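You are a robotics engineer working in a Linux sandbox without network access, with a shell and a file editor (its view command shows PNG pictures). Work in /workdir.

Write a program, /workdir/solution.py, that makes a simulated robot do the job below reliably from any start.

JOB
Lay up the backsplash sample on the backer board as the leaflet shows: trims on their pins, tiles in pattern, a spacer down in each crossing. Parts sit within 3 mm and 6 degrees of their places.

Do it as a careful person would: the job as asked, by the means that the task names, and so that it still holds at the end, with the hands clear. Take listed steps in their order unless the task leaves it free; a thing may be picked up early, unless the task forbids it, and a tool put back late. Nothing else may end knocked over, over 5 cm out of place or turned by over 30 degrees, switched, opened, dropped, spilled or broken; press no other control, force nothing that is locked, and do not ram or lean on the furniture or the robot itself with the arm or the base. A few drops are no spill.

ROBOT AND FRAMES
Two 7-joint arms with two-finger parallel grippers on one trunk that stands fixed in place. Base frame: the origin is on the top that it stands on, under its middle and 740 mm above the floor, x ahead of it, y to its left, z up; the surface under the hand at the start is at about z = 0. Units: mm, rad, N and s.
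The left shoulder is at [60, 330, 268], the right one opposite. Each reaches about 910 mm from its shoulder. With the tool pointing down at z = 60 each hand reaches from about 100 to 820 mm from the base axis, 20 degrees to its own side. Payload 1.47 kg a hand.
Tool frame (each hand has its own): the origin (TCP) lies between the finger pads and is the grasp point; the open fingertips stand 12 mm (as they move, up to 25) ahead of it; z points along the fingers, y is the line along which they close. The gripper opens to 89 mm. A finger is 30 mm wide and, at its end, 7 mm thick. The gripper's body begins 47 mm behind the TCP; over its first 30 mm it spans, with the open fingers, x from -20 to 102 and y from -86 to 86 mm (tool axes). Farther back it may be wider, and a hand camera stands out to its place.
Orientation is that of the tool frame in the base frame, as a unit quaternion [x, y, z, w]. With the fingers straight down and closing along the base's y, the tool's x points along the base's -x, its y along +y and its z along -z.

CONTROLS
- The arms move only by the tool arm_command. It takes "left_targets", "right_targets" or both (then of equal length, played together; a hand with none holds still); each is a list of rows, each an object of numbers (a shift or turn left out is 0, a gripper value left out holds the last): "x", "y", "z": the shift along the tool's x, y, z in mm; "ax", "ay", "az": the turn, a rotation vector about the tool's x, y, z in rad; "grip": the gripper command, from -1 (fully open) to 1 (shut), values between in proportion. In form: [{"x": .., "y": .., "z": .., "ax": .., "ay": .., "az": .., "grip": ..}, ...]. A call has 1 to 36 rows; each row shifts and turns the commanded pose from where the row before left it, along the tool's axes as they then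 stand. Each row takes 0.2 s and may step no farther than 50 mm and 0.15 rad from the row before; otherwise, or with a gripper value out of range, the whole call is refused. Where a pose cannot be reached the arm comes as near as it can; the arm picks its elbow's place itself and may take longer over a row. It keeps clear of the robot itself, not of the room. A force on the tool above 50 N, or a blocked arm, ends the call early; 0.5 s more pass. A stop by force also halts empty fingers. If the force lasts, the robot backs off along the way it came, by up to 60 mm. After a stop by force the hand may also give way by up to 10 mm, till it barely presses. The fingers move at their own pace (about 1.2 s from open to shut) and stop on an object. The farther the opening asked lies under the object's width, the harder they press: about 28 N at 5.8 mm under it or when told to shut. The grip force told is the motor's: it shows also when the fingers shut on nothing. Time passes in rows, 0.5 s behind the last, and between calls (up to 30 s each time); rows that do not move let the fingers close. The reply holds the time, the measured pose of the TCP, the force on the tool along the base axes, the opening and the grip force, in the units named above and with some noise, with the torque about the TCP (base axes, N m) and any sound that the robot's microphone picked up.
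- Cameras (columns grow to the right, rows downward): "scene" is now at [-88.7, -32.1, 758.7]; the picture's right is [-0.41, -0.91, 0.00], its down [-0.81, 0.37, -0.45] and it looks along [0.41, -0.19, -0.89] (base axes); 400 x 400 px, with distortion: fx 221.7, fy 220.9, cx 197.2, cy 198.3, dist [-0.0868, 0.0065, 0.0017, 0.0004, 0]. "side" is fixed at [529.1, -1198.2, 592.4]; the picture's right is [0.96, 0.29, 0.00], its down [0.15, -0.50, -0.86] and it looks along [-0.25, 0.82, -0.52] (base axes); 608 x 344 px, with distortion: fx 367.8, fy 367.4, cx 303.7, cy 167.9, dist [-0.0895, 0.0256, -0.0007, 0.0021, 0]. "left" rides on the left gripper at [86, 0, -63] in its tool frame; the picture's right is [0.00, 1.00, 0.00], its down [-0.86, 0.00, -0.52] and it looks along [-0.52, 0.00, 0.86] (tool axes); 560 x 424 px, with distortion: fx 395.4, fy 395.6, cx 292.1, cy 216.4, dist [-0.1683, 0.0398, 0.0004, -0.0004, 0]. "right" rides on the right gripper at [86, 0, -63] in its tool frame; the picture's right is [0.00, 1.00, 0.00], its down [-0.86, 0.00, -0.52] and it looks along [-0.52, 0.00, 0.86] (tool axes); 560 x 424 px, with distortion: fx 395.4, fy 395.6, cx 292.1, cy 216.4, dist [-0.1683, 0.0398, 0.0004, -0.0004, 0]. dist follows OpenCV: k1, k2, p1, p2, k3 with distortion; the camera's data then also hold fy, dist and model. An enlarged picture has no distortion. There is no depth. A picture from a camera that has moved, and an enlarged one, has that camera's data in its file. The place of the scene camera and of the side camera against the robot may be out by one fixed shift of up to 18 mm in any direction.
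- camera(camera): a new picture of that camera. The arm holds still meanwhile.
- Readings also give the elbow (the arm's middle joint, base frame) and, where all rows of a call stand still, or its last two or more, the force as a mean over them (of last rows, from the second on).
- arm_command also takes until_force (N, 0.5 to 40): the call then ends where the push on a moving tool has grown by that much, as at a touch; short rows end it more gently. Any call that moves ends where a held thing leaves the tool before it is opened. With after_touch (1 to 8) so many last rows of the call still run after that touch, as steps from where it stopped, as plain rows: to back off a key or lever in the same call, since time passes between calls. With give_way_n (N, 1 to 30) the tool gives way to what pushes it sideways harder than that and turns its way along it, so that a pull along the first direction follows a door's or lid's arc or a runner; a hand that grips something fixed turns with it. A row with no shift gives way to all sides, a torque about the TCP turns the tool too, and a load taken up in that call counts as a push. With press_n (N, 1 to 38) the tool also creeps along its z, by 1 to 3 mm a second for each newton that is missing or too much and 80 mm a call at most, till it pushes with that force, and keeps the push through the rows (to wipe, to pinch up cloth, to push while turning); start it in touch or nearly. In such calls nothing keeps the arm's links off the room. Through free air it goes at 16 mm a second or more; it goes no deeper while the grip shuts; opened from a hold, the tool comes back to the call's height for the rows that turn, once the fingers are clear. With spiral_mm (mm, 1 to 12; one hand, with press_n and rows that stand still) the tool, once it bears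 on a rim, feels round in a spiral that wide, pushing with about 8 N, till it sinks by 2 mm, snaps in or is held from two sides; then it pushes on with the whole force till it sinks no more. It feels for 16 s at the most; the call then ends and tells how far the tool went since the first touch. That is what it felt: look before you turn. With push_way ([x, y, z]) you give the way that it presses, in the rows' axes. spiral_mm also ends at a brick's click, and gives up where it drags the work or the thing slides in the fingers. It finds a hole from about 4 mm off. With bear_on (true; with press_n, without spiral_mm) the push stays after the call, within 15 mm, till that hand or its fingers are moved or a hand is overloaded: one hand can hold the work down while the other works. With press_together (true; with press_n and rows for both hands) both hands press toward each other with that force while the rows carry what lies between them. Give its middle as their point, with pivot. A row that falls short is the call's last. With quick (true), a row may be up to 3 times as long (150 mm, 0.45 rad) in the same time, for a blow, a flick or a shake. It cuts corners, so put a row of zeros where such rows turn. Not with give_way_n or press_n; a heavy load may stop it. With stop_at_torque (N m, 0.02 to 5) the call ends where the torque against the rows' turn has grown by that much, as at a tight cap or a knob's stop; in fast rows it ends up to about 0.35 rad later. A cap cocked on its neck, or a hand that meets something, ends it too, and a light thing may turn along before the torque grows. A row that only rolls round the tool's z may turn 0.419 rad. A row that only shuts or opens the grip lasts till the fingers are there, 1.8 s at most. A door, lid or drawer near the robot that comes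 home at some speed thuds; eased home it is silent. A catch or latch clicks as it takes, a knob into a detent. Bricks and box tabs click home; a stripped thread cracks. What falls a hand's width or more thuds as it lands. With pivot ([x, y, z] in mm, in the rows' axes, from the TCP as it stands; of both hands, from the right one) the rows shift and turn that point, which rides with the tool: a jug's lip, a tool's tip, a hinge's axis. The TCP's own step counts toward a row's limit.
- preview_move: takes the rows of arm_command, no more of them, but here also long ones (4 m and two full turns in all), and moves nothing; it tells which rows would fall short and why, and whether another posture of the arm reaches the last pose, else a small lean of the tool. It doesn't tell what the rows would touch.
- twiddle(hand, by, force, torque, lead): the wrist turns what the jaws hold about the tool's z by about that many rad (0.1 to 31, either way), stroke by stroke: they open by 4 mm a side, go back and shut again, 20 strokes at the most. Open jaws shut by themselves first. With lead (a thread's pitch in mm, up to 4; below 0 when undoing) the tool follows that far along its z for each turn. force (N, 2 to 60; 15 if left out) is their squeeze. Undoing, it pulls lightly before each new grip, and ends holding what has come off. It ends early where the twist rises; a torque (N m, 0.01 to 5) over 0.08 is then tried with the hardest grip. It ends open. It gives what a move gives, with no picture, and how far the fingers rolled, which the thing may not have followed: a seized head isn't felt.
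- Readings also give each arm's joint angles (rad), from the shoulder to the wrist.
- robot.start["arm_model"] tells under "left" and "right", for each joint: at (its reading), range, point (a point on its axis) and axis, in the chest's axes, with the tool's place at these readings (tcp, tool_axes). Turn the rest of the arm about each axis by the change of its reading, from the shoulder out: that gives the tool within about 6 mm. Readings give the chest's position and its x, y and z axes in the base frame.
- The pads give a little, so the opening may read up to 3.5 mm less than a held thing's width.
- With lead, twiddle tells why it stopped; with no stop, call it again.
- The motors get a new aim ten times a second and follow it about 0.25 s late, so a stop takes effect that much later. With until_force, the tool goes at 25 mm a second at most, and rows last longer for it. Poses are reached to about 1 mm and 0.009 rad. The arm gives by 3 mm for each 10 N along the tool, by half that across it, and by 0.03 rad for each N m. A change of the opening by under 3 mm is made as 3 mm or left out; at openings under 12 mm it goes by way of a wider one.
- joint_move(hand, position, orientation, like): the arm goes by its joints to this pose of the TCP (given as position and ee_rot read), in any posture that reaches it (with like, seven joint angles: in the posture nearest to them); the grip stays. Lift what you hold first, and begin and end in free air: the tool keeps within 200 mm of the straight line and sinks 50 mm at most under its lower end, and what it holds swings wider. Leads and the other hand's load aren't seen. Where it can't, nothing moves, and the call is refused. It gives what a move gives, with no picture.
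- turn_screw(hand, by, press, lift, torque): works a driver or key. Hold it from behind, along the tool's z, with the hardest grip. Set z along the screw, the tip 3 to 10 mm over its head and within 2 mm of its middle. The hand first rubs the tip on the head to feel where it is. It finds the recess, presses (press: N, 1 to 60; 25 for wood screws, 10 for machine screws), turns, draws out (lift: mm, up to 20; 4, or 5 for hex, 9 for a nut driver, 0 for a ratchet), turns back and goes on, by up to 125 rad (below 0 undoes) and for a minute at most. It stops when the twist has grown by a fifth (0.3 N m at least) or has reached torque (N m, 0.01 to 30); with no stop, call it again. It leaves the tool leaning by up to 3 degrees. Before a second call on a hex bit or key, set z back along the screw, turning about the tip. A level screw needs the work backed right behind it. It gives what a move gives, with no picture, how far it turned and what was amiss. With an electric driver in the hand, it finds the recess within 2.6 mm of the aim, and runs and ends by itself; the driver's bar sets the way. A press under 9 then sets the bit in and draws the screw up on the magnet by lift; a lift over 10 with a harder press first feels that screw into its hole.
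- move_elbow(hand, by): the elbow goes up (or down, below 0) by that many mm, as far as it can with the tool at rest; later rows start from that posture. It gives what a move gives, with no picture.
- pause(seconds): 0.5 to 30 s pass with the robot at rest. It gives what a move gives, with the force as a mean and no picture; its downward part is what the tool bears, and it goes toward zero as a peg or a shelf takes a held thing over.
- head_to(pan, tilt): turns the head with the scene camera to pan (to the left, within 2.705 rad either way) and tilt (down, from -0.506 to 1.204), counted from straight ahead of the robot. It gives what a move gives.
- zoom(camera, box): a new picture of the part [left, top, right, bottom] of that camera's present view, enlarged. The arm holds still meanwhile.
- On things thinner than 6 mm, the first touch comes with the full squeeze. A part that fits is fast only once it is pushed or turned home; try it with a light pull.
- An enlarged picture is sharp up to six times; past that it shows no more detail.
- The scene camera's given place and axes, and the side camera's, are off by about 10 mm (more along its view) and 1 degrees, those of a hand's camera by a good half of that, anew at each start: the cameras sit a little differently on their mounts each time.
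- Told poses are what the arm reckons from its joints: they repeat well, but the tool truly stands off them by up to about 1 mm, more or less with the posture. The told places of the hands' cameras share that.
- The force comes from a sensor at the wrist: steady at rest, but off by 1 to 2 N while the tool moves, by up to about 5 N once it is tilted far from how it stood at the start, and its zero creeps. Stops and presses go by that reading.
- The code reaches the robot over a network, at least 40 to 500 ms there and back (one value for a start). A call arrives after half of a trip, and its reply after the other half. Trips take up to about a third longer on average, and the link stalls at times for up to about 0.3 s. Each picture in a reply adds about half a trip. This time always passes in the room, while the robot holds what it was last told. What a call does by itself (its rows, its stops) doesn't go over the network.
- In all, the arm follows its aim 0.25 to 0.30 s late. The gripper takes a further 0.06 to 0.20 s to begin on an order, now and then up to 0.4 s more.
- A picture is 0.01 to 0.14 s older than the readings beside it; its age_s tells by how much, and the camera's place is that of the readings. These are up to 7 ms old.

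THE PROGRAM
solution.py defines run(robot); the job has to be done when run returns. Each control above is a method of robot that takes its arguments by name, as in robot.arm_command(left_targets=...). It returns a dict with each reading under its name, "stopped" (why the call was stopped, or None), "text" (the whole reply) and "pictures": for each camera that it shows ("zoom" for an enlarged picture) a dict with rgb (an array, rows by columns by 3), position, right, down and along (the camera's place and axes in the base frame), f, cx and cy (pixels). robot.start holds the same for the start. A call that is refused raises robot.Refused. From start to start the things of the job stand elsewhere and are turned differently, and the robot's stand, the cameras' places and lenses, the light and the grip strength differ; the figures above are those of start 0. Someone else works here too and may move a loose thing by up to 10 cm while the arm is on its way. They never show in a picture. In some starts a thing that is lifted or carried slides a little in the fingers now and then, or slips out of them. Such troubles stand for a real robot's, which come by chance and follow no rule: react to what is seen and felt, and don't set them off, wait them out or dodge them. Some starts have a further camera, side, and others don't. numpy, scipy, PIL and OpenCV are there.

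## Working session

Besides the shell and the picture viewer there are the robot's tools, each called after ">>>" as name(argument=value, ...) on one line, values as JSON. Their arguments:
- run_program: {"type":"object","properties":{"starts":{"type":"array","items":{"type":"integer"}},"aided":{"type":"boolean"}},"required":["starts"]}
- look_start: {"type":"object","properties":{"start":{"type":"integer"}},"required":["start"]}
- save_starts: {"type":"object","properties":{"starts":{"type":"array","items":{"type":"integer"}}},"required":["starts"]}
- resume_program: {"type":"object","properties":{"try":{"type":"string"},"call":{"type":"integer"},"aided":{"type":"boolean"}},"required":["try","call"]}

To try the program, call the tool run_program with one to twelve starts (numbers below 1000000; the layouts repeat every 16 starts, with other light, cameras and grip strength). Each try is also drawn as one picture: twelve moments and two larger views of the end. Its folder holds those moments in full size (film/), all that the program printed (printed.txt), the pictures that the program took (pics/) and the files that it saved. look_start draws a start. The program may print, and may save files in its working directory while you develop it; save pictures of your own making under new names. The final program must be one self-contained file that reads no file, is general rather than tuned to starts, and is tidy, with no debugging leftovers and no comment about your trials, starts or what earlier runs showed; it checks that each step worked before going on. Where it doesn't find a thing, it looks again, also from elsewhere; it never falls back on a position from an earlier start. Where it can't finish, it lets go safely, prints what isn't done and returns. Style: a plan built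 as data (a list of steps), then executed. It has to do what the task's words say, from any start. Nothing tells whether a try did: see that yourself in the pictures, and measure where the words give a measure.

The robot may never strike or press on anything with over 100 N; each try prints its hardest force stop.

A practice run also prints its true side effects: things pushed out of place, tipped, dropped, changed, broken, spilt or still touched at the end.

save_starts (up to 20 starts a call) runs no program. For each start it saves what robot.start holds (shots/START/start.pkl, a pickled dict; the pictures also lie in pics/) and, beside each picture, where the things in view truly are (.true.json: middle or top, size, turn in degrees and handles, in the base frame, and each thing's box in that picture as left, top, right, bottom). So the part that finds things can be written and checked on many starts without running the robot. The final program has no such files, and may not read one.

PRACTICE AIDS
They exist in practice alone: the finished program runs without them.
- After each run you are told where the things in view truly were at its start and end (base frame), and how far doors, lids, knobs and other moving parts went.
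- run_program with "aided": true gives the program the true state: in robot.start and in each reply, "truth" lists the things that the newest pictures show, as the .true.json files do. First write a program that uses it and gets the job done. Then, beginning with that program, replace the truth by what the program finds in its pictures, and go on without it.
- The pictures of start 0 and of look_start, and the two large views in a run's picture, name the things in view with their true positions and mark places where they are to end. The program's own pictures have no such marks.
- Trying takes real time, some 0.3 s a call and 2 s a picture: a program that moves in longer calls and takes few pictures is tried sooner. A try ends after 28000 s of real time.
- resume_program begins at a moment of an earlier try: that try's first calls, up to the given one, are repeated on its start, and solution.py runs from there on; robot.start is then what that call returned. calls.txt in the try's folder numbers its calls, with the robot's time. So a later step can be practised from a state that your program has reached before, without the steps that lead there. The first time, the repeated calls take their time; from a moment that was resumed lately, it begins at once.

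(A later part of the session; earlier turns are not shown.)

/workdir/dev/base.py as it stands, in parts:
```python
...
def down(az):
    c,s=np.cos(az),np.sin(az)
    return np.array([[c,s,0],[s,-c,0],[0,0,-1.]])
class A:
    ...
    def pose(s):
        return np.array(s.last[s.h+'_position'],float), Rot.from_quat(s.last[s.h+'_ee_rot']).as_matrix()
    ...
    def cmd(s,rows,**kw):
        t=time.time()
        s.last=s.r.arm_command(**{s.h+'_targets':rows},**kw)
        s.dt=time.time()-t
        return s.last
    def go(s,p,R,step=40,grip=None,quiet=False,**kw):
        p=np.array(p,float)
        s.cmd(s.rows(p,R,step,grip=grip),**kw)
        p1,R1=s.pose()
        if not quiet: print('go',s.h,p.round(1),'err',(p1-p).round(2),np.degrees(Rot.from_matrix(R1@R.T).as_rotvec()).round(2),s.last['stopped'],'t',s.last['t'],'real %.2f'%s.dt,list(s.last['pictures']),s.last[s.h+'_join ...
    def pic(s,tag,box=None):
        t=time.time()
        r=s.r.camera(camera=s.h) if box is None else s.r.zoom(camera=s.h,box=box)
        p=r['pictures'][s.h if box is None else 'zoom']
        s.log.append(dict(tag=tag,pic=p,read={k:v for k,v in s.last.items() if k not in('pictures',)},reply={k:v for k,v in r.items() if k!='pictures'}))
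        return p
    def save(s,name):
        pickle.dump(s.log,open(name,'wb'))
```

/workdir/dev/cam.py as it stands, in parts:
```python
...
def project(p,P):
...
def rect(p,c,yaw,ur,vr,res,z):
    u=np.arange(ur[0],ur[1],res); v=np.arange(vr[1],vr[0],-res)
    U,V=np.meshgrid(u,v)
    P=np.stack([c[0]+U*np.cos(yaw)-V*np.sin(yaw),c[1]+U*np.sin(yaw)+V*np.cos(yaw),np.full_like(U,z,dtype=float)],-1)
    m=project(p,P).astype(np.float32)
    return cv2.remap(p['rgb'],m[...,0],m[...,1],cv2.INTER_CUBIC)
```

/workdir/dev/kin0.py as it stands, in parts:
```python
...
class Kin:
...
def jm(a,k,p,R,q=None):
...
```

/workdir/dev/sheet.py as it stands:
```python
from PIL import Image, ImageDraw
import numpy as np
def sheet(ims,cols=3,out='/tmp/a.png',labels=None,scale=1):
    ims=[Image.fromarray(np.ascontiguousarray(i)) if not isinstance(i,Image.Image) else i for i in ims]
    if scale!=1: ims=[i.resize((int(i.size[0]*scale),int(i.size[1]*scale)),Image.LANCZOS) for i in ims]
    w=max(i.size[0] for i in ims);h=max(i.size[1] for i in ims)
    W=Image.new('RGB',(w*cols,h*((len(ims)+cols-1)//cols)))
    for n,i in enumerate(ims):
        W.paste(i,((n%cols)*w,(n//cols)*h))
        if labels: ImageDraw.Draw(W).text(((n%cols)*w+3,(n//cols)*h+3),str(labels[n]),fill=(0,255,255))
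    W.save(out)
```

View /tmp/a.png

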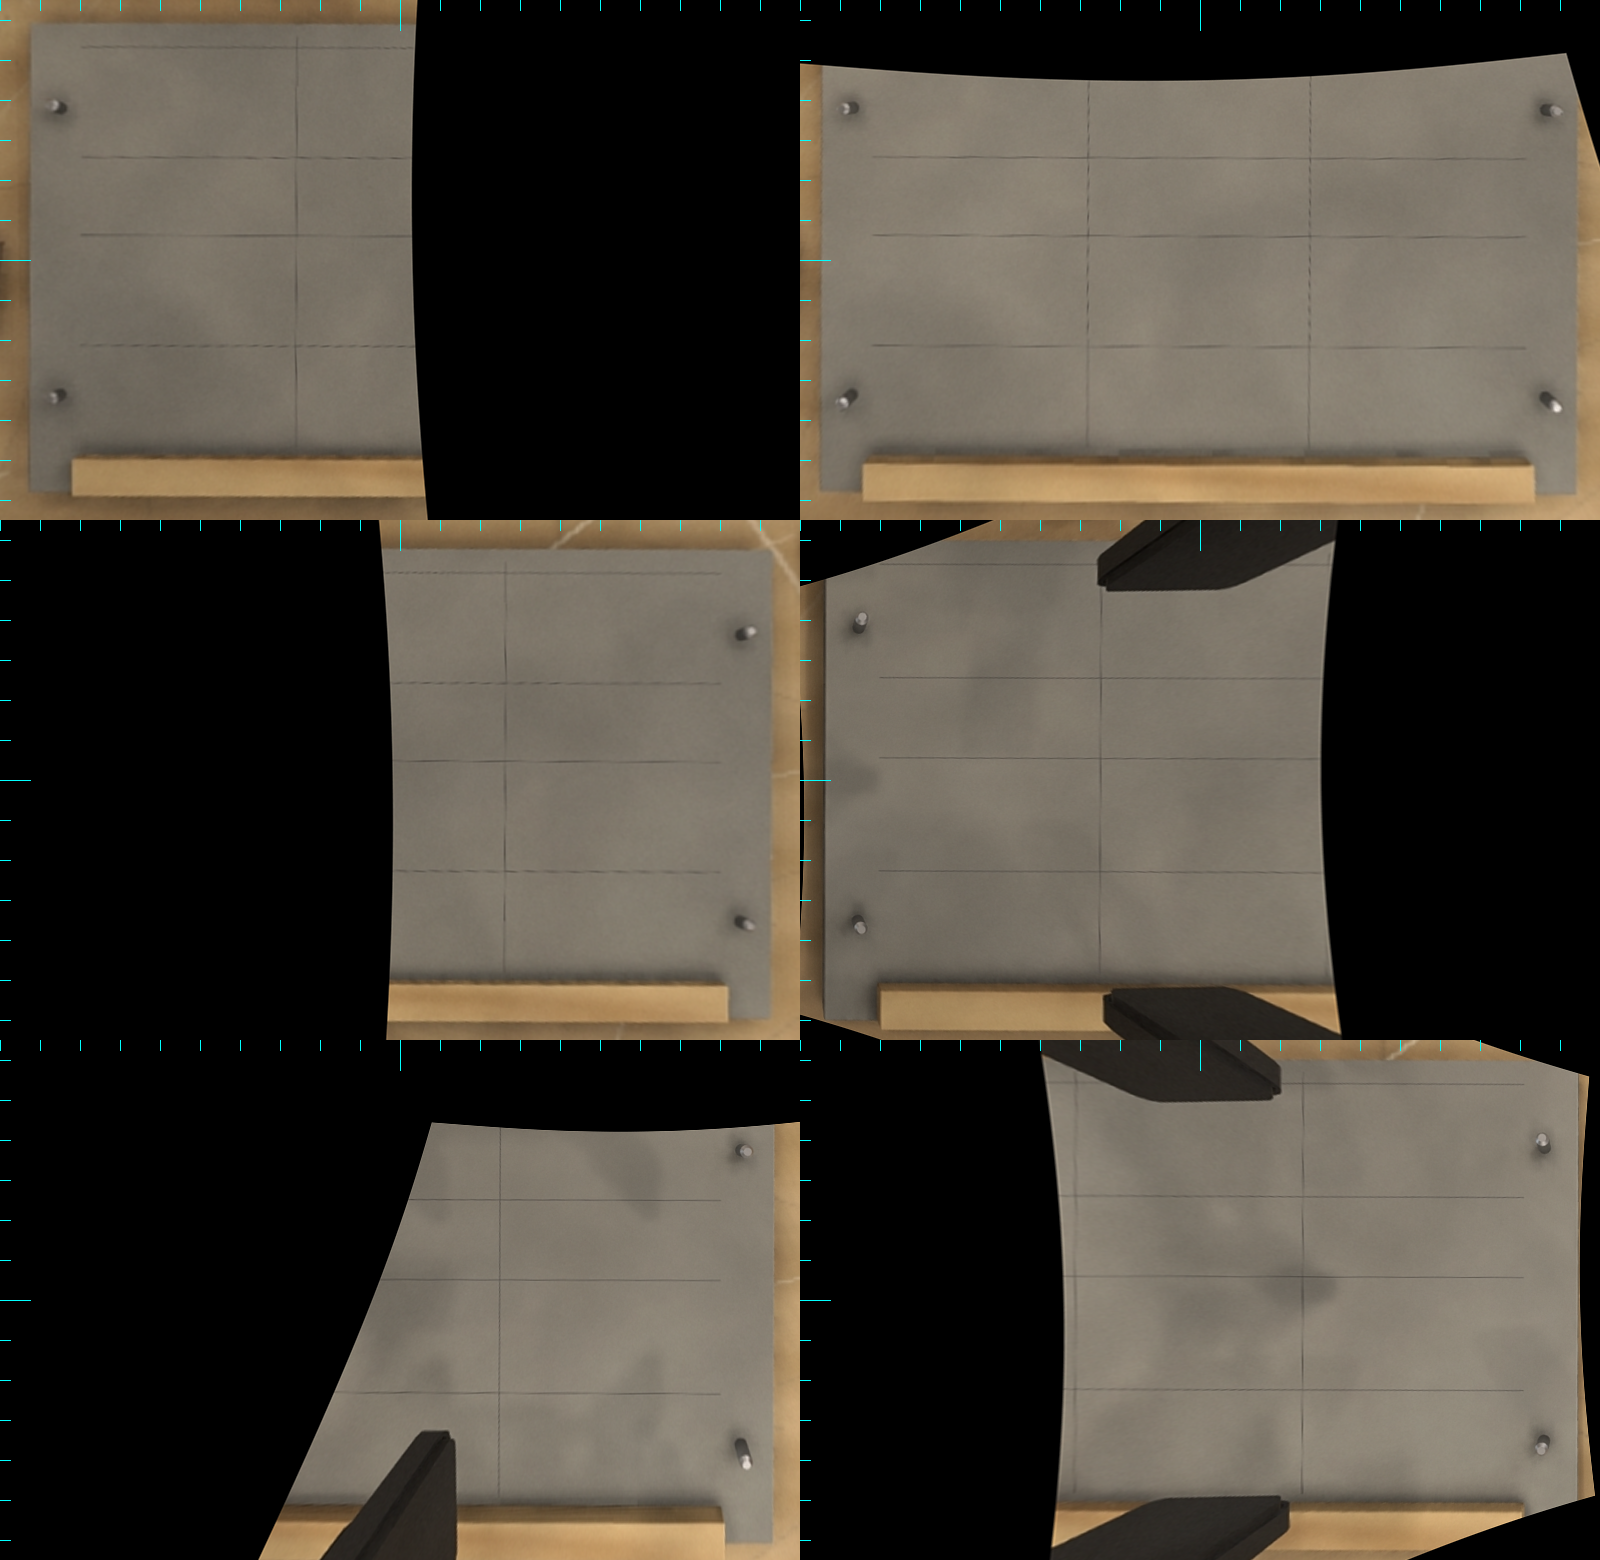

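```bash
cd /workdir && cat > dev/bundle0.py <<'EOF'
import sys; sys.path.insert(0,'/workdir/dev')
from sheet import *
from cam import *
import pickle
from scipy.optimize import least_squares
from scipy.spatial.transform import Rotation as Rot
np.set_printoptions(precision=3,suppress=True,linewidth=200)
log=pickle.load(open('/workdir/runs/004_start0/log.pkl','rb'))
views=[l['pic'] for l in log[:15]]
def corr(p,m):
    C=np.array([p['right'],p['down'],p['along']]).T
    C=Rot.from_matrix(C).as_matrix()
    q=dict(p); q['position']=p['position']+C@m[:3]
    C=C@Rot.from_rotvec(m[3:]/100).as_matrix(); q['right'],q['down'],q['along']=C.T
    return q
def world(b,P):
    c,s=np.cos(b[2]/100),np.sin(b[2]/100)
    return np.stack([b[0]+c*P[:,0]-s*P[:,1],b[1]+s*P[:,0]+c*P[:,1],P[:,2]+b[3]],-1)
# name, axis along, value, range, z, kind
F=[('v1',0,-43,(-155,155),12,'r'),('v2',0,11,(-155,155),12,'r'),('v3',0,49,(-155,155),12,'r'),('v4',0,103,(-155,155),12,'r'),
   ('u1',1,-54,(-90,100),12,'r'),('u2',1,54,(-90,100),12,'r'),('eL',1,-185,(-110,110),12,'e'),('eR',1,185,(-110,110),12,'e'),('eT',0,115,(-180,180),12,'e')]
def pts(f,val,t):
    P=np.zeros((len(t),3));P[:,f[1]]=t;P[:,1-f[1]]=val;P[:,2]=f[4];return P
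def measure(p,b,vals,reach):
    g=np.log(p['rgb'].astype(np.float32)+8); gray=g.mean(2); ch=g[...,0]-g[...,2]
    out=[]
    for i,f in enumerate(F):
        t=np.arange(f[3][0],f[3][1],4.)
        P=pts(f,vals[i],t); uv=project(p,world(b,P)); uv2=project(p,world(b,pts(f,vals[i],t+0.5)))
        ok=(uv[:,0]>8)&(uv[:,0]<552)&(uv[:,1]>8)&(uv[:,1]<416)
        if f[5]=='e':
            # only silhouette edges
            cw=np.array(p['position']); e=world(b,P)[0]; outw=world(b,pts(f,vals[i]*1.1,t))[0]-e
            if (cw-e)@outw>0: continue
        if ok.sum()<5: continue
        t,uv,uv2=t[ok],uv[ok],uv2[ok]
        T=uv2-uv;T/=np.linalg.norm(T,axis=1,keepdims=True);N=np.c_[-T[:,1],T[:,0]]
        s=np.arange(-reach-3,reach+3.01,0.25)
        prof=0;dark=0
        for k in(-3,-1.5,0,1.5,3):
            m=(uv[:,None]+N[:,None]*s[None,:,None]+T[:,None]*k).astype(np.float32)
            prof=prof+cv2.remap(gray if f[5]=='r' else ch,m[...,0],m[...,1],cv2.INTER_CUBIC)/5
        dark=cv2.remap(gray,m[...,0],m[...,1],cv2.INTER_LINEAR).min(1)<np.log(55)
        from scipy.ndimage import gaussian_filter1d as gf
        resp=gf(prof,4,axis=1,order=2)*16 if f[5]=='r' else np.abs(gf(prof,4,axis=1,order=1)*4)
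        resp=resp[:,11:-11];j=resp[:,1:-1].argmax(1)+1;r=np.arange(len(j))
        a,bb,c=resp[r,j-1],resp[r,j],resp[r,j+1]
        off=s[11:-11][j]+0.25*np.clip(0.5*(a-c)/(a-2*bb+c-1e-12),-1,1)
        good=(bb>(0.012 if f[5]=='r' else 0.05))&~dark
        out.append((i,t[good],uv[good]+N[good]*off[good,None],N[good]))
    return out
vals0=np.array([f[2] for f in F],float)
def unpack(x):
    vals=vals0+x[10:]
    return x[:6],np.r_[301+x[6],-274+x[7],np.radians(-91)*100+x[8],x[9]],vals
x=np.zeros(10+len(F))
for reach in(14,8,4,2):
    m,b,vals=unpack(x)
    M=[measure(corr(p,m),b,vals,reach) for p in views]
    def res(x,per=False):
        m,b,vals=unpack(x);R=[]
        for p,ms in zip(views,M):
            q=corr(p,m);R.append(np.concatenate([((project(q,world(b,pts(F[i],vals[i],t)))-uv)*N).sum(1) for i,t,uv,N in ms]))
        if per: return R
        return np.r_[np.concatenate(R),x[9]*10,(x[16]+x[17])*10,x[18]*10]
    x=least_squares(res,x,loss='soft_l1',f_scale=0.5).x
    print(reach,unpack(x),np.std(res(x)))
print([ (len(r),round(float(np.median(np.abs(r))),2)) for r in res(x,True)])
m,b,vals=unpack(x)
# per view free pose
poses=[]
for p,ms in zip(views,M):
    q0=corr(p,m)
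    def r1(d):
        q=corr(q0,d);return np.r_[np.concatenate([((project(q,world(b,pts(F[i],vals[i],t)))-uv)*N).sum(1) for i,t,uv,N in ms]),d*0.05]
    o=least_squares(r1,np.zeros(6),loss='soft_l1',f_scale=0.3);q=corr(q0,o.x);poses.append(q)
    print((q['position']-q0['position']),np.degrees(o.x[3:]/100),np.median(np.abs(o.fun)).round(3))
pickle.dump((m,b,vals,poses),open('/tmp/b0.pkl','wb'))
EOF
python3 dev/bundle0.py
```

```text
14 (array([ 1.012, -0.709,  8.059,  0.061, -0.081,  0.131]), array([ 300.495, -274.271, -159.304,   -0.003]), array([ -42.502,   11.355,   49.482,  103.359,  -54.141,   53.963, -184.471,  184.475,  114.995])) 0.425473661249853
8 (array([ 1.007, -0.724,  8.084,  0.055, -0.074,  0.117]), array([ 300.507, -274.273, -159.304,   -0.003]), array([ -42.502,   11.339,   49.457,  103.35 ,  -54.141,   53.962, -184.459,  184.459,  115.   ])) 0.24361082919746516
4 (array([ 1.007, -0.725,  8.078,  0.054, -0.074,  0.117]), array([ 300.508, -274.272, -159.305,   -0.003]), array([ -42.506,   11.338,   49.459,  103.354,  -54.136,   53.964, -184.46 ,  184.46 ,  115.   ])) 0.24448146716390862
2 (array([ 1.007, -0.726,  8.081,  0.054, -0.074,  0.117]), array([ 300.507, -274.271, -159.305,   -0.003]), array([ -42.503,   11.34 ,   49.459,  103.353,  -54.137,   53.965, -184.459,  184.459,  115.   ])) 0.24480943051632698
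[(302, 0.11), (300, 0.13), (408, 0.14), (407, 0.17), (300, 0.12), (299, 0.13), (239, 0.14), (160, 0.29), (209, 0.13), (187, 0.23), (138, 0.16), (269, 0.28), (123, 0.23), (156, 0.07), (152, 0.21)]
[0.726 0.138 0.35 ] [0.051 0.121 0.081] 0.105
[0.6   0.217 0.409] [0.075 0.109 0.08 ] 0.084
[-0.116 -0.495  0.234] [ 0.033 -0.07  -0.034] 0.105
[-0.05  -0.531  0.327] [ 0.025 -0.075 -0.034] 0.108
[0.876 0.338 0.042] [-0.066 -0.146 -0.038] 0.107
[0.883 0.158 0.103] [-0.034 -0.148 -0.041] 0.102
[ 0.058 -0.511  0.071] [ 0.113 -0.006 -0.012] 0.075
[-0.199 -0.207 -0.201] [ 0.066  0.045 -0.016] 0.073
[-0.129 -0.095 -0.087] [ 0.017 -0.017 -0.006] 0.076
[ 0.149  0.039 -0.36 ] [-0.058 -0.002  0.022] 0.072
[-0.557  0.38   0.074] [ 0.117 -0.155  0.012] 0.062
[-0.082  0.344  0.295] [ 0.076 -0.059 -0.021] 0.105
[ 0.022  0.015 -0.055] [0.059 0.005 0.022] 0.043
[-0.011  0.067  0.041] [ 0.044 -0.002  0.009] 0.04
[-0.017  0.279  0.156] [0.067 0.006 0.01 ] 0.041
```

```bash
cd /workdir && cat > /tmp/t.py <<'EOF'
import sys; sys.path.insert(0,'/workdir/dev')
from sheet import *
from cam import *
import pickle
m,b,vals,poses=pickle.load(open('/tmp/b0.pkl','rb'))
yaw=b[2]/100; c=b[:2]+0.42*np.array([-np.sin(yaw),np.cos(yaw)])
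ims=[];lab=[]
def patch(i,u,v,z,h=10,res=0.075):
    im=rect(poses[i],c,yaw,(u-h,u+h),(v-h,v+h),res,z).copy()
    im=np.clip(im*1.4,0,255).astype(np.uint8)
    for d in range(-h,h+1,2):
        k=int(round((d+h)/res)); 
        if d==0:
            cv2.line(im,(k,0),(k,1000),(0,255,255),1);cv2.line(im,(0,k),(1000,k),(0,255,255),1)
        else:
            cv2.line(im,(k,0),(k,8),(0,255,255),1);cv2.line(im,(0,k),(8,k),(0,255,255),1)
    ims.append(im);lab.append((i,u,v,z))
for z in (22,12):
  for i,u,v in ((6,-172,75),(6,-172,-69),(11,172,75),(11,172,-69),(8,172,75),(8,172,-69)): patch(i,u,v,z)
for i,u,v in ((7,172,75),(7,172,-69),(10,-172,75),(10,-172,-69),(9,-172,-69),(3,172,75)): patch(i,u,v,22)
for z in (20,22):
  for i,u,v in ((6,-160,-99),(11,160,-99),(8,160,-99),(7,160,-99),(10,-160,-99),(7,160,-113)): patch(i,u,v,z)
sheet(ims,6,labels=lab)
EOF
python3 /tmp/t.py
```

```text
(no output)
```

View /tmp/a.png

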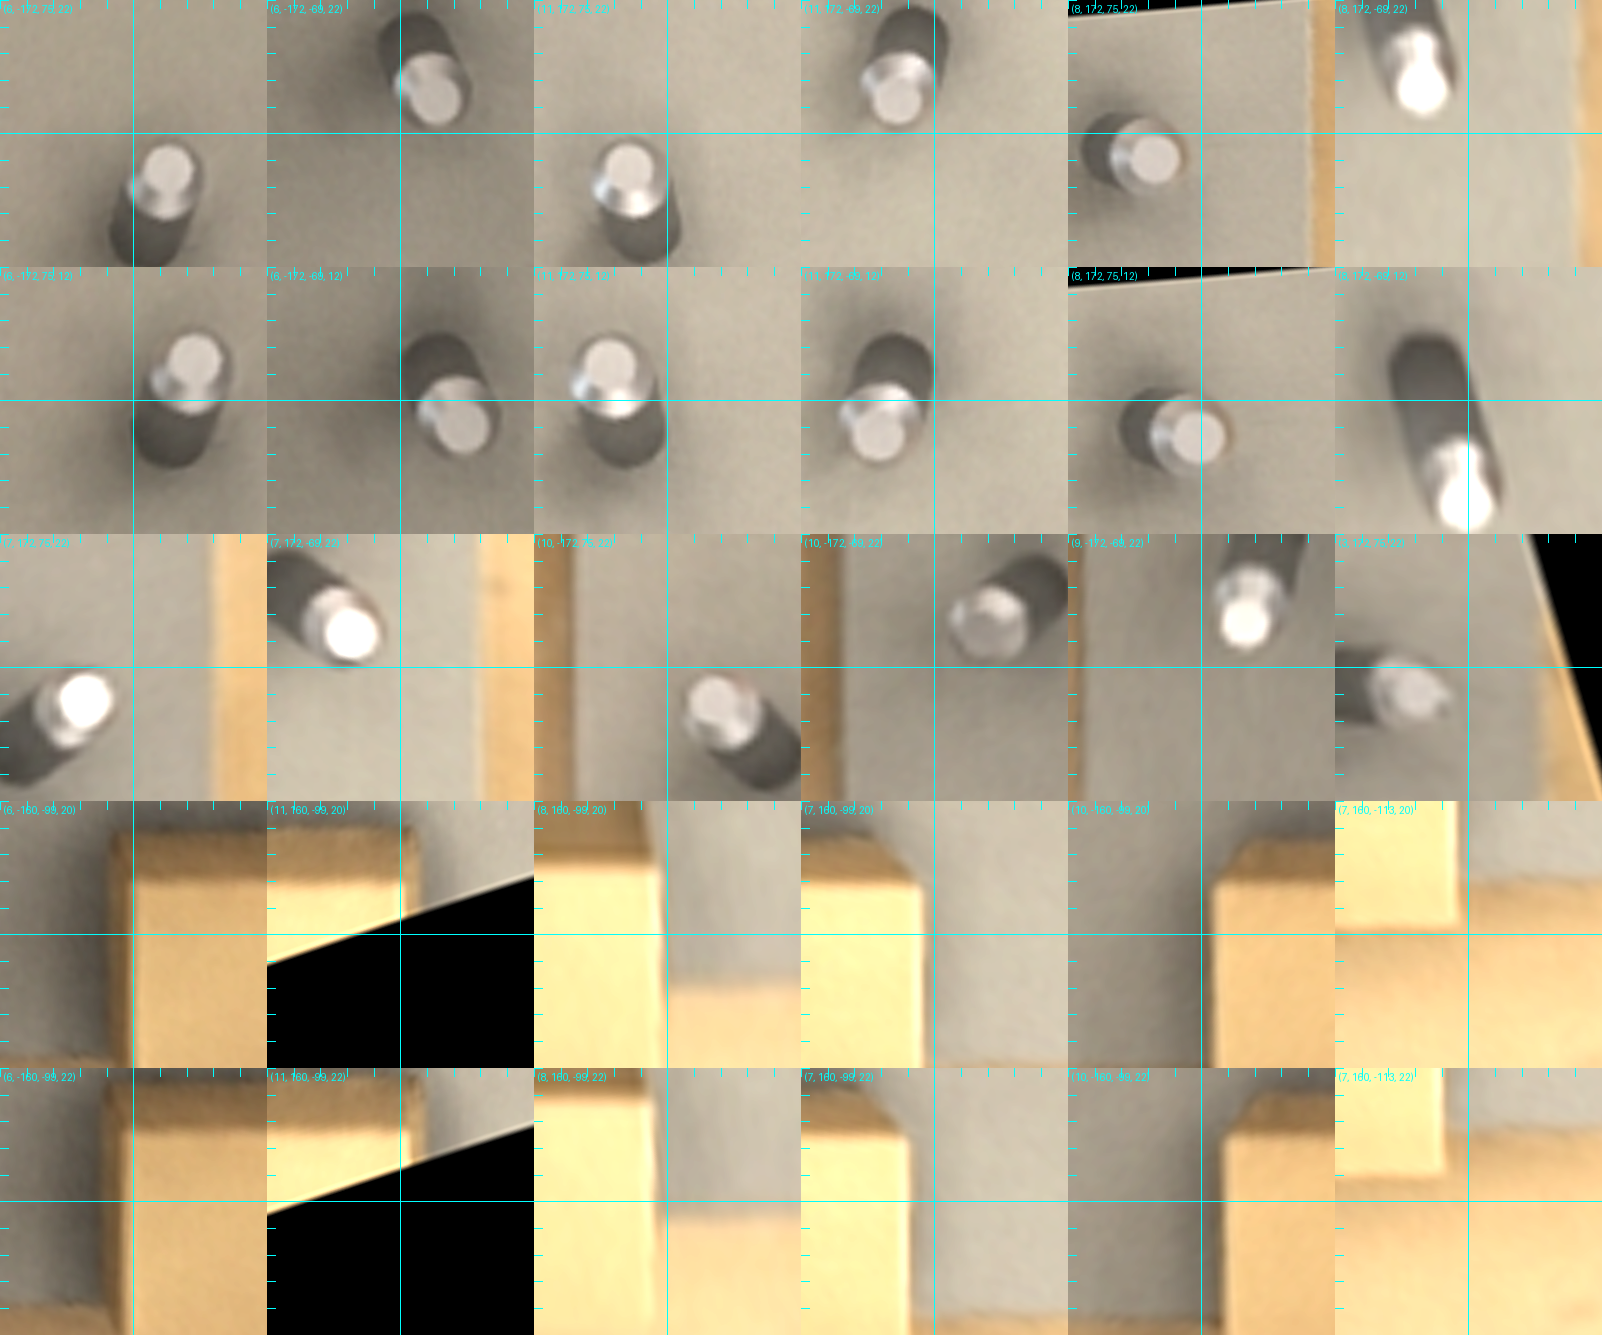

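```bash
cd /workdir && cat > /tmp/t.py <<'EOF'
import sys; sys.path.insert(0,'/workdir/dev')
from sheet import *
from cam import *
import pickle
from scipy.optimize import least_squares
from scipy.spatial.transform import Rotation as Rot
from scipy.spatial import ConvexHull
np.set_printoptions(precision=3,suppress=True,linewidth=200)
m,b,vals,poses=pickle.load(open('/tmp/b0.pkl','rb'))
log=pickle.load(open('/workdir/runs/004_start0/log.pkl','rb'))
def corr(p,m):
    C=np.array([p['right'],p['down'],p['along']]).T
    C=Rot.from_matrix(C).as_matrix()
    q=dict(p); q['position']=p['position']+C@m[:3]
    C=C@Rot.from_rotvec(m[3:]/100).as_matrix(); q['right'],q['down'],q['along']=C.T
    return q
V=[corr(log[i]['pic'],m) for i in (16,18,20,22)]
C=[]
for p in V:
    g=np.log(p['rgb'].astype(float)+5); r=g[...,0]-g[...,1]
    mk=(r>0.75).astype(np.uint8)
    mk=cv2.resize(r,None,fx=4,fy=4,interpolation=cv2.INTER_CUBIC)>0.75
    cs=max(cv2.findContours(mk.astype(np.uint8),cv2.RETR_EXTERNAL,cv2.CHAIN_APPROX_NONE)[0],key=len)[::12,0]
    C.append((cs+0.5)/4-0.5)
an=np.linspace(0,2*np.pi,48,endpoint=False)
def ring(r,z): return np.c_[r*np.cos(an),r*np.sin(an),np.full(48,z)]
def parts(s):
    L,t,tb,hc,h1,h2,rf,rk,rt,hk,H=s
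    arm=np.array([[x*L,y*w,z] for x in(-1,1) for y in(-1,1) for w,z in((tb,0),(t,hc),(t,h1))])
    return [arm,arm[:,[1,0,2]],np.r_[ring(rf,h1),ring(rf,h2)],np.r_[ring(rk,h2),ring(rk,hk),ring(rt,H)]]
def sd(p,ps,x,y,z,yaw,c):
    R=Rot.from_rotvec([0,0,yaw]).as_matrix();D=[]
    for P in ps:
        h=ConvexHull(project(p,P@R.T+[x,y,z])).equations
        D.append((c@h[:,:2].T+h[:,2]).max(1))
    return np.min(D,0)
s0=np.array([11,1.6,1,2,8,10,10,6.5,5.5,27,28.])
def res(x):
    ps=parts(x[:11]);return np.r_[np.concatenate([sd(p,ps,x[11]+x[15+2*i],x[12]+x[16+2*i],x[13],x[14],c) for i,(p,c) in enumerate(zip(V,C))]),x[15:]*10,(x[10]-28)*30]
o=least_squares(res,np.r_[s0,115,-120,0,0.02,np.zeros(8)],loss='soft_l1')
print(dict(zip('L,t,tb,hc,h1,h2,rf,rk,rt,hk,H'.split(','),o.x[:11].round(2))),o.x[11:],np.std(o.fun))
# board side: view 6 sees the u=-185 side face, view 11 sees +185
yaw=b[2]/100; c=b[:2]+0.42*np.array([-np.sin(yaw),np.cos(yaw)])
def side(p,u):
    Vv,Z=np.meshgrid(np.arange(-100,100,0.25),np.arange(20,-10,-0.1))
    P=np.stack([c[0]+u*np.cos(yaw)-Vv*np.sin(yaw),c[1]+u*np.sin(yaw)+Vv*np.cos(yaw),Z],-1)
    mm=project(p,P).astype(np.float32);im=cv2.remap(p['rgb'],mm[...,0],mm[...,1],cv2.INTER_CUBIC)
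    for z in range(-10,20,2): cv2.line(im,(0,(20-z)*10),(20 if z else 60,(20-z)*10),(0,255,255))
    return im
sheet([side(poses[6],-185),side(corr(log[15]['pic'],m),-185)],1)
EOF
python3 /tmp/t.py
```

```text
{'L': np.float64(10.87), 't': np.float64(1.51), 'tb': np.float64(0.74), 'hc': np.float64(2.28), 'h1': np.float64(9.07), 'h2': np.float64(9.07), 'rf': np.float64(10.87), 'rk': np.float64(6.79), 'rt': np.float64(5.63), 'hk': np.float64(26.84), 'H': np.float64(28.02)} [ 114.942 -119.899   -0.176    0.014    0.231    0.131    0.116    0.098   -0.073   -0.028   -0.346   -0.137] 4.835448368306516
```

```bash
cd /workdir && cat dev/base.py dev/kin0.py > solution.py; cat >> solution.py <<'EOF'
def run(robot):
    np.set_printoptions(precision=3,suppress=True,linewidth=200)
    a=A(robot,'right'); k=Kin(robot.start,'right')
    D=np.radians
    b=D(-90)
    at=lambda r,z:np.array([60+r*np.cos(b),-330+r*np.sin(b),z])
    jm(a,k,at(280,120),down(b))
    a.cmd([{'grip':-0.1}])
    for r in (200,180,160,145,130,118,107,95):
        for daz in (0,45,90,-90,135):
            rows=a.rows(at(r,120),down(b+D(daz)),step=1000,astep=3)
            rows+=[{'z':95}]
            t=time.time()
            rep=robot.preview_move(right_targets=rows)
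            print(r,daz,'%.1f'%(time.time()-t),rep['text'])
    for r in (240,220,200,180,160,145,130,118,107):
        a.go(at(r,60),down(b))
        print('    elbow',a.last['right_elbow'])
    a.go(at(280,120),down(b))
EOF
```

```text
(no output)
```

>>> run_program(starts=[13])

```text
start 13: the program ran to its end; ended at 29 s after 52 calls; force stops 0; side effects: none; picture: runs/005_start13/film.png
truly, at the start (base frame, mm): backer board middle [312.0, -290.0, 11.0], turned -90.0 degrees; edge trim middle [327.0, -679.0, 6.0], turned -90.0 degrees; edge trim middle [284.0, -750.0, 6.0], turned -82.0 degrees; wall tile middle [112.0, -186.0, 5.0], turned -58.0 degrees; wall tile middle [401.0, 138.0, 5.0], turned 24.0 degrees; wall tile middle [259.0, 168.0, 5.0], turned -165.0 degrees; wall tile middle [573.0, 40.0, 5.0], turned -6.0 degrees; wall tile middle [281.0, 25.0, 5.0], turned -71.0 degrees; wall tile middle [583.0, 150.0, 5.0], turned 176.0 degrees; liner tile middle [447.0, -571.0, 5.0], turned -107.0 degrees; liner tile middle [366.0, -572.0, 5.0], turned -72.0 degrees; liner tile middle [225.0, -592.0, 5.0], turned -102.0 degrees; wall tile middle [140.0, 149.0, 5.0], turned -66.0 degrees; wall tile middle [425.0, -26.0, 5.0], turned -97.0 degrees; wall tile middle [151.0, -48.0, 5.0], turned -88.0 degrees; cross spacer middle [559.0, -44.0, 14.0], turned 47.0 degrees
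truly, at the end (base frame, mm): backer board middle [312.0, -290.0, 11.0], turned -90.0 degrees; edge trim middle [327.0, -679.0, 6.0], turned -90.0 degrees; edge trim middle [284.0, -750.0, 6.0], turned -82.0 degrees; wall tile middle [112.0, -186.0, 5.0], turned -58.0 degrees; wall tile middle [401.0, 138.0, 5.0], turned 24.0 degrees; wall tile middle [259.0, 168.0, 5.0], turned -165.0 degrees; wall tile middle [573.0, 40.0, 5.0], turned -6.0 degrees; wall tile middle [281.0, 25.0, 5.0], turned -71.0 degrees; wall tile middle [583.0, 150.0, 5.0], turned 176.0 degrees; liner tile middle [447.0, -571.0, 5.0], turned -107.0 degrees; liner tile middle [366.0, -572.0, 5.0], turned -72.0 degrees; liner tile middle [225.0, -592.0, 5.0], turned -102.0 degrees; wall tile middle [140.0, 149.0, 5.0], turned -66.0 degrees; wall tile middle [425.0, -26.0, 5.0], turned -97.0 degrees; wall tile middle [151.0, -48.0, 5.0], turned -88.0 degrees; cross spacer middle [559.0, -44.0, 14.0], turned 47.0 degrees
short: row 1, 2 (row 1: the arm would meet the robot's body; short by 39.0 mm and 0.332 rad; no clear posture reaches the last pose from here)
95 -90 0.4 right hand would fall short: row 1, 2 (row 1: the arm would meet the robot's body; short by 37.0 mm and 0.314 rad; no clear posture reaches the last pose from here)
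95 135 0.5 right hand would fall short: row 1, 2 (row 1: the arm would meet the robot's body; short by 34.0 mm and 0.436 rad; no clear posture reaches the last pose from here)
go right [  60. -570.   60.] err [-0.5  0.  -0.1] [-0.24 -0.24 -0.16] None t 18.7 real 0.77 [] [-1.536, -0.476, -0.052, 3.046, -0.038, 0.569, 0.023] 48.8 [0.4, 0.3, -0.4]
    elbow [53.9, -242.2, 552.0]
go right [  60. -550.   60.] err [-0.1 -0.5 -0.3] [-0.24  0.41  0.32] None t 19.8 real 0.63 [] [-1.539, -0.581, -0.042, 3.108, -0.051, 0.611, 0.03] 48.8 [0.2, 0.2, 0.0]
    elbow [54.0, -212.9, 542.2]
go right [  60. -530.   60.] err [ 0.7 -0.1  0.6] [ 0.24  0.08 -0.  ] None t 21.0 real 0.76 [] [-1.377, -0.723, -0.316, 3.161, -0.325, 0.71, 0.204] 48.8 [0.0, 0.0, -0.3]
    elbow [14.0, -180.2, 521.1]
go right [  60. -510.   60.] err [-0.  -0.2 -0.4] [-0.08 -0.57 -0.16] None t 22.2 real 0.76 [] [-0.951, -1.21, -1.063, 3.161, -1.061, 1.192, 0.637] 48.8 [0.2, 0.3, -0.2]
    elbow [-131.0, -140.8, 396.0]
go right [  60. -490.   60.] err [-0.3 -6.5  0.4] [ 0.08 -0.24 -0.  ] None t 23.4 real 0.91 [] [-0.77, -1.939, -1.389, 3.159, -1.381, 1.934, 0.82] 48.8 [0.0, 0.1, -0.5]
    elbow [-174.9, -175.2, 171.1]
go right [  60. -475.   60.] err [ -0.4 -19.2   0.2] [0.32 0.   0.16] None t 24.5 real 0.64 [] [-0.757, -2.019, -1.415, 3.161, -1.401, 2.021, 0.834] 48.8 [0.1, 0.2, -0.1]
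    elbow [-170.0, -184.2, 147.9]
go right [  60. -460.   60.] err [ -0.4 -34.1   1.1] [ 0.32  0.   -0.  ] None t 25.5 real 0.62 [] [-0.754, -2.021, -1.407, 3.159, -1.395, 2.021, 0.836] 48.8 [0.1, -0.1, 0.0]
    elbow [-169.9, -185.2, 147.9]
go right [  60. -448.   60.] err [ -0.1 -45.1   1.1] [ 0.32  0.   -0.  ] None t 26.6 real 0.58 [] [-0.759, -2.021, -1.407, 3.163, -1.393, 2.021, 0.836] 48.8 [0.3, 0.4, -0.1]
    elbow [-170.0, -183.9, 147.8]
go right [  60. -437.   60.] err [ -0.5 -55.    1.3] [ 0.32  0.   -0.  ] None t 27.6 real 0.58 [] [-0.771, -2.023, -1.407, 3.168, -1.391, 2.023, 0.829] 48.8 [0.3, 0.2, 0.1]
    elbow [-168.0, -180.9, 148.1]
go right [  60. -610.  120.] err [ 0.9 -1.7 -0.4] [0.65 0.   0.16] None t 29.2 real 1.04 [] [-0.166, -1.627, -1.19, 2.7, -1.236, 1.787, 0.988] 48.8 [0.1, 0.3, 0.1]
```

```bash
cd /workdir && cat runs/005_start13/printed.txt | cut -c1-330
```

```text
jm right [  60. -610.  120.] err [-0.1  0.3 -0.3] [ 0.32  0.16 -0.16] None t 4.1 real 2.79 want [-1.57 -0.5   0.    2.85 -0.    0.8   0.  ] got [-1.538, -0.501, -0.035, 2.843, -0.026, 0.805, 0.023]
200 0 0.4 every row is in reach
200 45 0.2 every row is in reach
200 90 0.2 every row is in reach
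200 -90 0.4 every row is in reach
200 135 0.2 every row is in reach
180 0 0.3 every row is in reach
180 45 0.3 every row is in reach
180 90 0.4 every row is in reach
180 -90 0.4 every row is in reach
180 135 0.5 every row is in reach
160 0 0.3 right hand would fall short: row 2 (row 2: joint 2, 4 at its end (1 is at the shoulder); short by 44.0 mm and 0.0 rad; another posture of the arm reaches the last pose)
160 45 0.3 right hand would fall short: row 2 (row 2: joint 2, 4 at its end (1 is at the shoulder); short by 44.0 mm and 0.0 rad; another posture of the arm reaches the last pose)
160 90 0.4 right hand would fall short: row 2 (row 2: joint 2, 4 at its end (1 is at the shoulder); short by 44.0 mm and 0.0 rad; another posture of the arm reaches the last pose)
160 -90 0.4 right hand would fall short: row 2 (row 2: joint 2, 4 at its end (1 is at the shoulder); short by 44.0 mm and 0.0 rad; another posture of the arm reaches the last pose)
160 135 0.5 right hand would fall short: row 2 (row 2: joint 2, 4 at its end (1 is at the shoulder); short by 44.0 mm and 0.0 rad; another posture of the arm reaches the last pose)
145 0 0.3 right hand would fall short: row 2 (row 2: joint 2, 4 at its end (1 is at the shoulder); short by 69.0 mm and 0.0 rad; another posture of the arm reaches the last pose)
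145 45 0.3 right hand would fall short: row 2 (row 2: joint 2, 4 at its end (1 is at the shoulder); short by 69.0 mm and 0.0 rad; another posture of the arm reaches the last pose)
145 90 0.4 right hand would fall short: row 2 (row 2: joint 2, 4 at its end (1 is at the shoulder); short by 69.0 mm and 0.0 rad; another posture of the arm reaches the last pose)
145 -90 0.6 right hand would fall short: row 2 (row 2: joint 2, 4 at its end (1 is at the shoulder); short by 69.0 mm and 0.0 rad; another posture of the arm reaches the last pose)
145 135 0.5 right hand would fall short: row 2 (row 2: joint 2, 4 at its end (1 is at the shoulder); short by 69.0 mm and 0.0 rad; another posture of the arm reaches the last pose)
130 0 0.3 right hand would fall short: row 2 (row 2: joint 2, 4 at its end (1 is at the shoulder); short by 87.0 mm and 0.0 rad; another posture of the arm reaches the last pose)
130 45 0.3 right hand would fall short: row 2 (row 2: joint 2, 4 at its end (1 is at the shoulder); short by 87.0 mm and 0.0 rad; another posture of the arm reaches the last pose)
130 90 0.4 right hand would fall short: row 1, 2 (row 1: the arm would meet the robot's body; short by 9.0 mm and 0.087 rad; no clear posture reaches the last pose from here; it does with the tool turned by [0.262, 0.0, 0.0] rad about the base axes)
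130 -90 0.4 right hand would fall short: row 1, 2 (row 1: the arm would meet the robot's body; short by 9.0 mm and 0.087 rad; no clear posture reaches the last pose from here; it does with the tool turned by [0.262, 0.0, 0.0] rad about the base axes)
130 135 0.5 right hand would fall short: row 2 (row 2: joint 2, 4 at its end (1 is at the shoulder); short by 87.0 mm and 0.0 rad; another posture of the arm reaches the last pose)
118 0 0.3 right hand would fall short: row 1, 2 (row 1: joint 2, 4 at its end (1 is at the shoulder); short by 6.0 mm and 0.0 rad; no clear posture reaches the last pose from here; it does with the tool turned by [0.0, -0.262, 0.0] rad about the base axes)
118 45 0.3 right hand would fall short: row 1, 2 (row 1: joint 2, 4 at its end (1 is at the shoulder); short by 4.0 mm and 0.017 rad; another posture of the arm reaches the last pose)
118 90 0.4 right hand would fall short: row 1, 2 (row 1: the arm would meet the robot's body; short by 20.0 mm and 0.192 rad; no clear posture reaches the last pose from here; it does with the tool turned by [0.524, 0.0, 0.0] rad about the base axes)
118 -90 0.4 right hand would fall short: row 1, 2 (row 1: the arm would meet the robot's body; short by 18.0 mm and 0.175 rad; no clear posture reaches the last pose from here; it does with the tool turned by [0.367, 0.367, 0.0] rad about the base axes)
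118 135 0.5 right hand would fall short: row 1, 2 (row 1: joint 2, 4 at its end (1 is at the shoulder); short by 4.0 mm and 0.052 rad; no clear posture reaches the last pose from here; it does with the tool turned by [0.192, 0.192, 0.0] rad about the base axes)
107 0 0.3 right hand would fall short: row 1, 2 (row 1: joint 2, 4 at its end (1 is at the shoulder); short by 18.0 mm and 0.0 rad; no clear posture reaches the last pose from here; it does with the tool turned by [0.192, 0.192, 0.0] rad about the base axes)
107 45 0.4 right hand would fall short: row 1, 2 (row 1: joint 2, 4 at its end (1 is at the shoulder); short by 15.0 mm and 0.07 rad; no clear posture reaches the last pose from here; it does with the tool turned by [0.192, 0.192, 0.0] rad about the base axes)
107 90 0.4 right hand would fall short: row 1, 2 (row 1: the arm would meet the robot's body; short by 30.0 mm and 0.262 rad; no clear posture reaches the last pose from here; it does with the tool turned by [0.524, 0.0, 0.0] rad about the base axes)
107 -90 0.4 right hand would fall short: row 1, 2 (row 1: the arm would meet the robot's body; short by 28.0 mm and 0.244 rad; no clear posture reaches the last pose from here; it does with the tool turned by [0.524, 0.0, 0.0] rad about the base axes)
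107 135 0.5 right hand would fall short: row 1, 2 (row 1: the arm would meet the robot's body; short by 17.0 mm and 0.227 rad; no clear posture reaches the last pose from here; it does with the tool turned by [0.262, 0.0, 0.0] rad about the base axes)
95 0 0.5 right hand would fall short: row 1, 2 (row 1: joint 2, 4 at its end (1 is at the shoulder); short by 30.0 mm and 0.0 rad; no clear posture reaches the last pose from here; it does with the tool turned by [0.367, 0.367, 0.0] rad about the base axes)
95 45 0.3 right hand would fall short: row 1, 2 (row 1: joint 2, 4 at its end (1 is at the shoulder); short by 28.0 mm and 0.122 rad; no clear posture reaches the last pose from here)
95 90 0.4 right hand would fall short: row 1, 2 (row 1: the arm would meet the robot's body; short by 39.0 mm and 0.332 rad; no clear posture reaches the last pose from here)
95 -90 0.4 right hand would fall short: row 1, 2 (row 1: the arm would meet the robot's body; short by 37.0 mm and 0.314 rad; no clear posture reaches the last pose from here)
95 135 0.5 right hand would fall short: row 1, 2 (row 1: the arm would meet the robot's body; short by 34.0 mm and 0.436 rad; no clear posture reaches the last pose from here)
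go right [  60. -570.   60.] err [-0.5  0.  -0.1] [-0.24 -0.24 -0.16] None t 18.7 real 0.77 [] [-1.536, -0.476, -0.052, 3.046, -0.038, 0.569, 0.023] 48.8 [0.4, 0.3, -0.4]
    elbow [53.9, -242.2, 552.0]
go right [  60. -550.   60.] err [-0.1 -0.5 -0.3] [-0.24  0.41  0.32] None t 19.8 real 0.63 [] [-1.539, -0.581, -0.042, 3.108, -0.051, 0.611, 0.03] 48.8 [0.2, 0.2, 0.0]
    elbow [54.0, -212.9, 542.2]
go right [  60. -530.   60.] err [ 0.7 -0.1  0.6] [ 0.24  0.08 -0.  ] None t 21.0 real 0.76 [] [-1.377, -0.723, -0.316, 3.161, -0.325, 0.71, 0.204] 48.8 [0.0, 0.0, -0.3]
    elbow [14.0, -180.2, 521.1]
go right [  60. -510.   60.] err [-0.  -0.2 -0.4] [-0.08 -0.57 -0.16] None t 22.2 real 0.76 [] [-0.951, -1.21, -1.063, 3.161, -1.061, 1.192, 0.637] 48.8 [0.2, 0.3, -0.2]
    elbow [-131.0, -140.8, 396.0]
go right [  60. -490.   60.] err [-0.3 -6.5  0.4] [ 0.08 -0.24 -0.  ] None t 23.4 real 0.91 [] [-0.77, -1.939, -1.389, 3.159, -1.381, 1.934, 0.82] 48.8 [0.0, 0.1, -0.5]
    elbow [-174.9, -175.2, 171.1]
go right [  60. -475.   60.] err [ -0.4 -19.2   0.2] [0.32 0.   0.16] None t 24.5 real 0.64 [] [-0.757, -2.019, -1.415, 3.161, -1.401, 2.021, 0.834] 48.8 [0.1, 0.2, -0.1]
    elbow [-170.0, -184.2, 147.9]
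go right [  60. -460.   60.] err [ -0.4 -34.1   1.1] [ 0.32  0.   -0.  ] None t 25.5 real 0.62 [] [-0.754, -2.021, -1.407, 3.159, -1.395, 2.021, 0.836] 48.8 [0.1, -0.1, 0.0]
    elbow [-169.9, -185.2, 147.9]
go right [  60. -448.   60.] err [ -0.1 -45.1   1.1] [ 0.32  0.   -0.  ] None t 26.6 real 0.58 [] [-0.759, -2.021, -1.407, 3.163, -1.393, 2.021, 0.836] 48.8 [0.3, 0.4, -0.1]
    elbow [-170.0, -183.9, 147.8]
go right [  60. -437.   60.] err [ -0.5 -55.    1.3] [ 0.32  0.   -0.  ] None t 27.6 real 0.58 [] [-0.771, -2.023, -1.407, 3.168, -1.391, 2.023, 0.829] 48.8 [0.3, 0.2, 0.1]
    elbow [-168.0, -180.9, 148.1]
go right [  60. -610.  120.] err [ 0.9 -1.7 -0.4] [0.65 0.   0.16] None t 29.2 real 1.04 [] [-0.166, -1.627, -1.19, 2.7, -1.236, 1.787, 0.988] 48.8 [0.1, 0.3, 0.1]
```

```bash
cd /workdir && cat dev/base.py dev/kin0.py > solution.py; cat >> solution.py <<'EOF'
def run(robot):
    np.set_printoptions(precision=3,suppress=True,linewidth=200)
    a=A(robot,'right'); k=Kin(robot.start,'right')
    D=np.radians
    yaw=-1.59305; c=np.array([300.507,-274.271])+0.42*np.array([-np.sin(yaw),np.cos(yaw)])
    B=lambda u,v,z:np.array([c[0]+u*np.cos(yaw)-v*np.sin(yaw),c[1]+u*np.sin(yaw)+v*np.cos(yaw),z])
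    G=lambda w:float(1-w/44.45)
    def st(t): print(t,a.pose()[0],a.last['right_width'],a.last['right_grasp_force'],a.last['right_ft_force'],a.last['right_wrist_torque'],a.last['stopped'],a.last['t'])
    # trim
    az=D(-8)
    jm(a,k,[390,-641,130],down(az)); a.cmd([{'grip':G(36)}]); a.pic('trimlook')
    a.go([390,-641,28],down(az)); a.pic('trimopen')
    a.cmd([{'grip':1}]); st('grasp')
    a.go([390,-641,75],down(az)); st('lift')
    a.go(B(169,3,55),down(yaw+np.pi/2)); a.go(B(169,3,52),down(yaw+np.pi/2)); a.pic('trimhover')
    a.cmd([{'z':7}]*2,until_force=4); st('down'); a.pic('trimdown')
    a.cmd([{}]*2,press_n=8,spiral_mm=3); st('spiral'); print(a.last['text'].split('head pan')[1])
    a.cmd([{'grip':G(26)}]); a.go(B(169,3,110),down(yaw+np.pi/2)); a.pic('trimdone')
    # tiles
    for (x,y,t,w,u,v) in ((197,-677,45,50,108,-70),(386,-1,-106,50,0,-70),(299,-547,150,34,108,-24)):
        az=D(t if t<100 else t-180)
        if x==197: az=D(-135)
        if x==386: az=D(74)
        a.go(a.pose()[0]*[1,1,0]+[0,0,120],a.pose()[1])
        jm(a,k,[x,y,110],down(az)); a.cmd([{'grip':G(w+14)}]); a.pic('look')
        zt=25.5 if w==50 else 27
        a.go([x,y,zt],down(az)); a.cmd([{'grip':G(w-6)}]); st('grasp')
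        a.go([x,y,75],down(az)); st('lift')
        az=yaw if az<0 else yaw+np.pi
        a.go(B(u*0.995,v+11,75),down(az));a.go(B(u*0.995,v+11,zt+26),down(az)); a.pic('hover')
        a.cmd([{'z':8}]*2,until_force=3); st('down'); a.pic('down'); a.pic('downz',box=[150,0,450,226])
        a.cmd([{'grip':G(w+4)}]); st('open')
        a.go(B(u,v+11,55),down(az)); a.cmd([{'grip':G(4)}]); st('shut')
        a.go(B(u,v+11+w/2+14,55),down(az));a.go(B(u,v+11+w/2+14,40),down(az)); a.pic('prepush')
        a.go(B(u,v+w/2+10,40),down(az),step=5); st('push'); a.pic('pushed')
        a.go(B(u,v+w/2+14,40),down(az)); a.go(B(u,v,110),down(az)); a.pic('after')
    # drag the liner by its top
    a.go(B(108,-24,52),down(az)); a.cmd([{'z':5}]*2,until_force=3); st('touch'); a.pic('drag0')
    a.cmd([{'y':-5}]*4,press_n=4); st('drag'); a.pic('drag1')
    a.cmd([{'az':-0.03}]*3,press_n=4); st('drag'); a.pic('drag2')
    a.go(B(108,0,110),down(az)); a.pic('after')
    # spacer
    jm(a,k,[215,-120,110],down(D(46))); a.cmd([{'grip':G(30)}])
    a.go([115,-120,90],down(D(46)));a.go([115,-120,37],down(D(46))); a.cmd([{'grip':G(8)}]); st('grasp')
    a.go([115,-120,80],down(D(46))); a.go([215,-120,80],down(D(46)))
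    az=yaw+np.pi*0.75
    a.go(B(54,-43,80),down(az));a.go(B(54,-43,61),down(az)); a.pic('sphover')
    a.cmd([{'z':7}]*2,until_force=4); st('down'); a.pic('spdown')
    a.cmd([{'grip':G(24)}]); a.go(B(54,-43,110),down(az)); a.pic('after')
    a.save('log.pkl')
EOF
```

```text
(no output)
```

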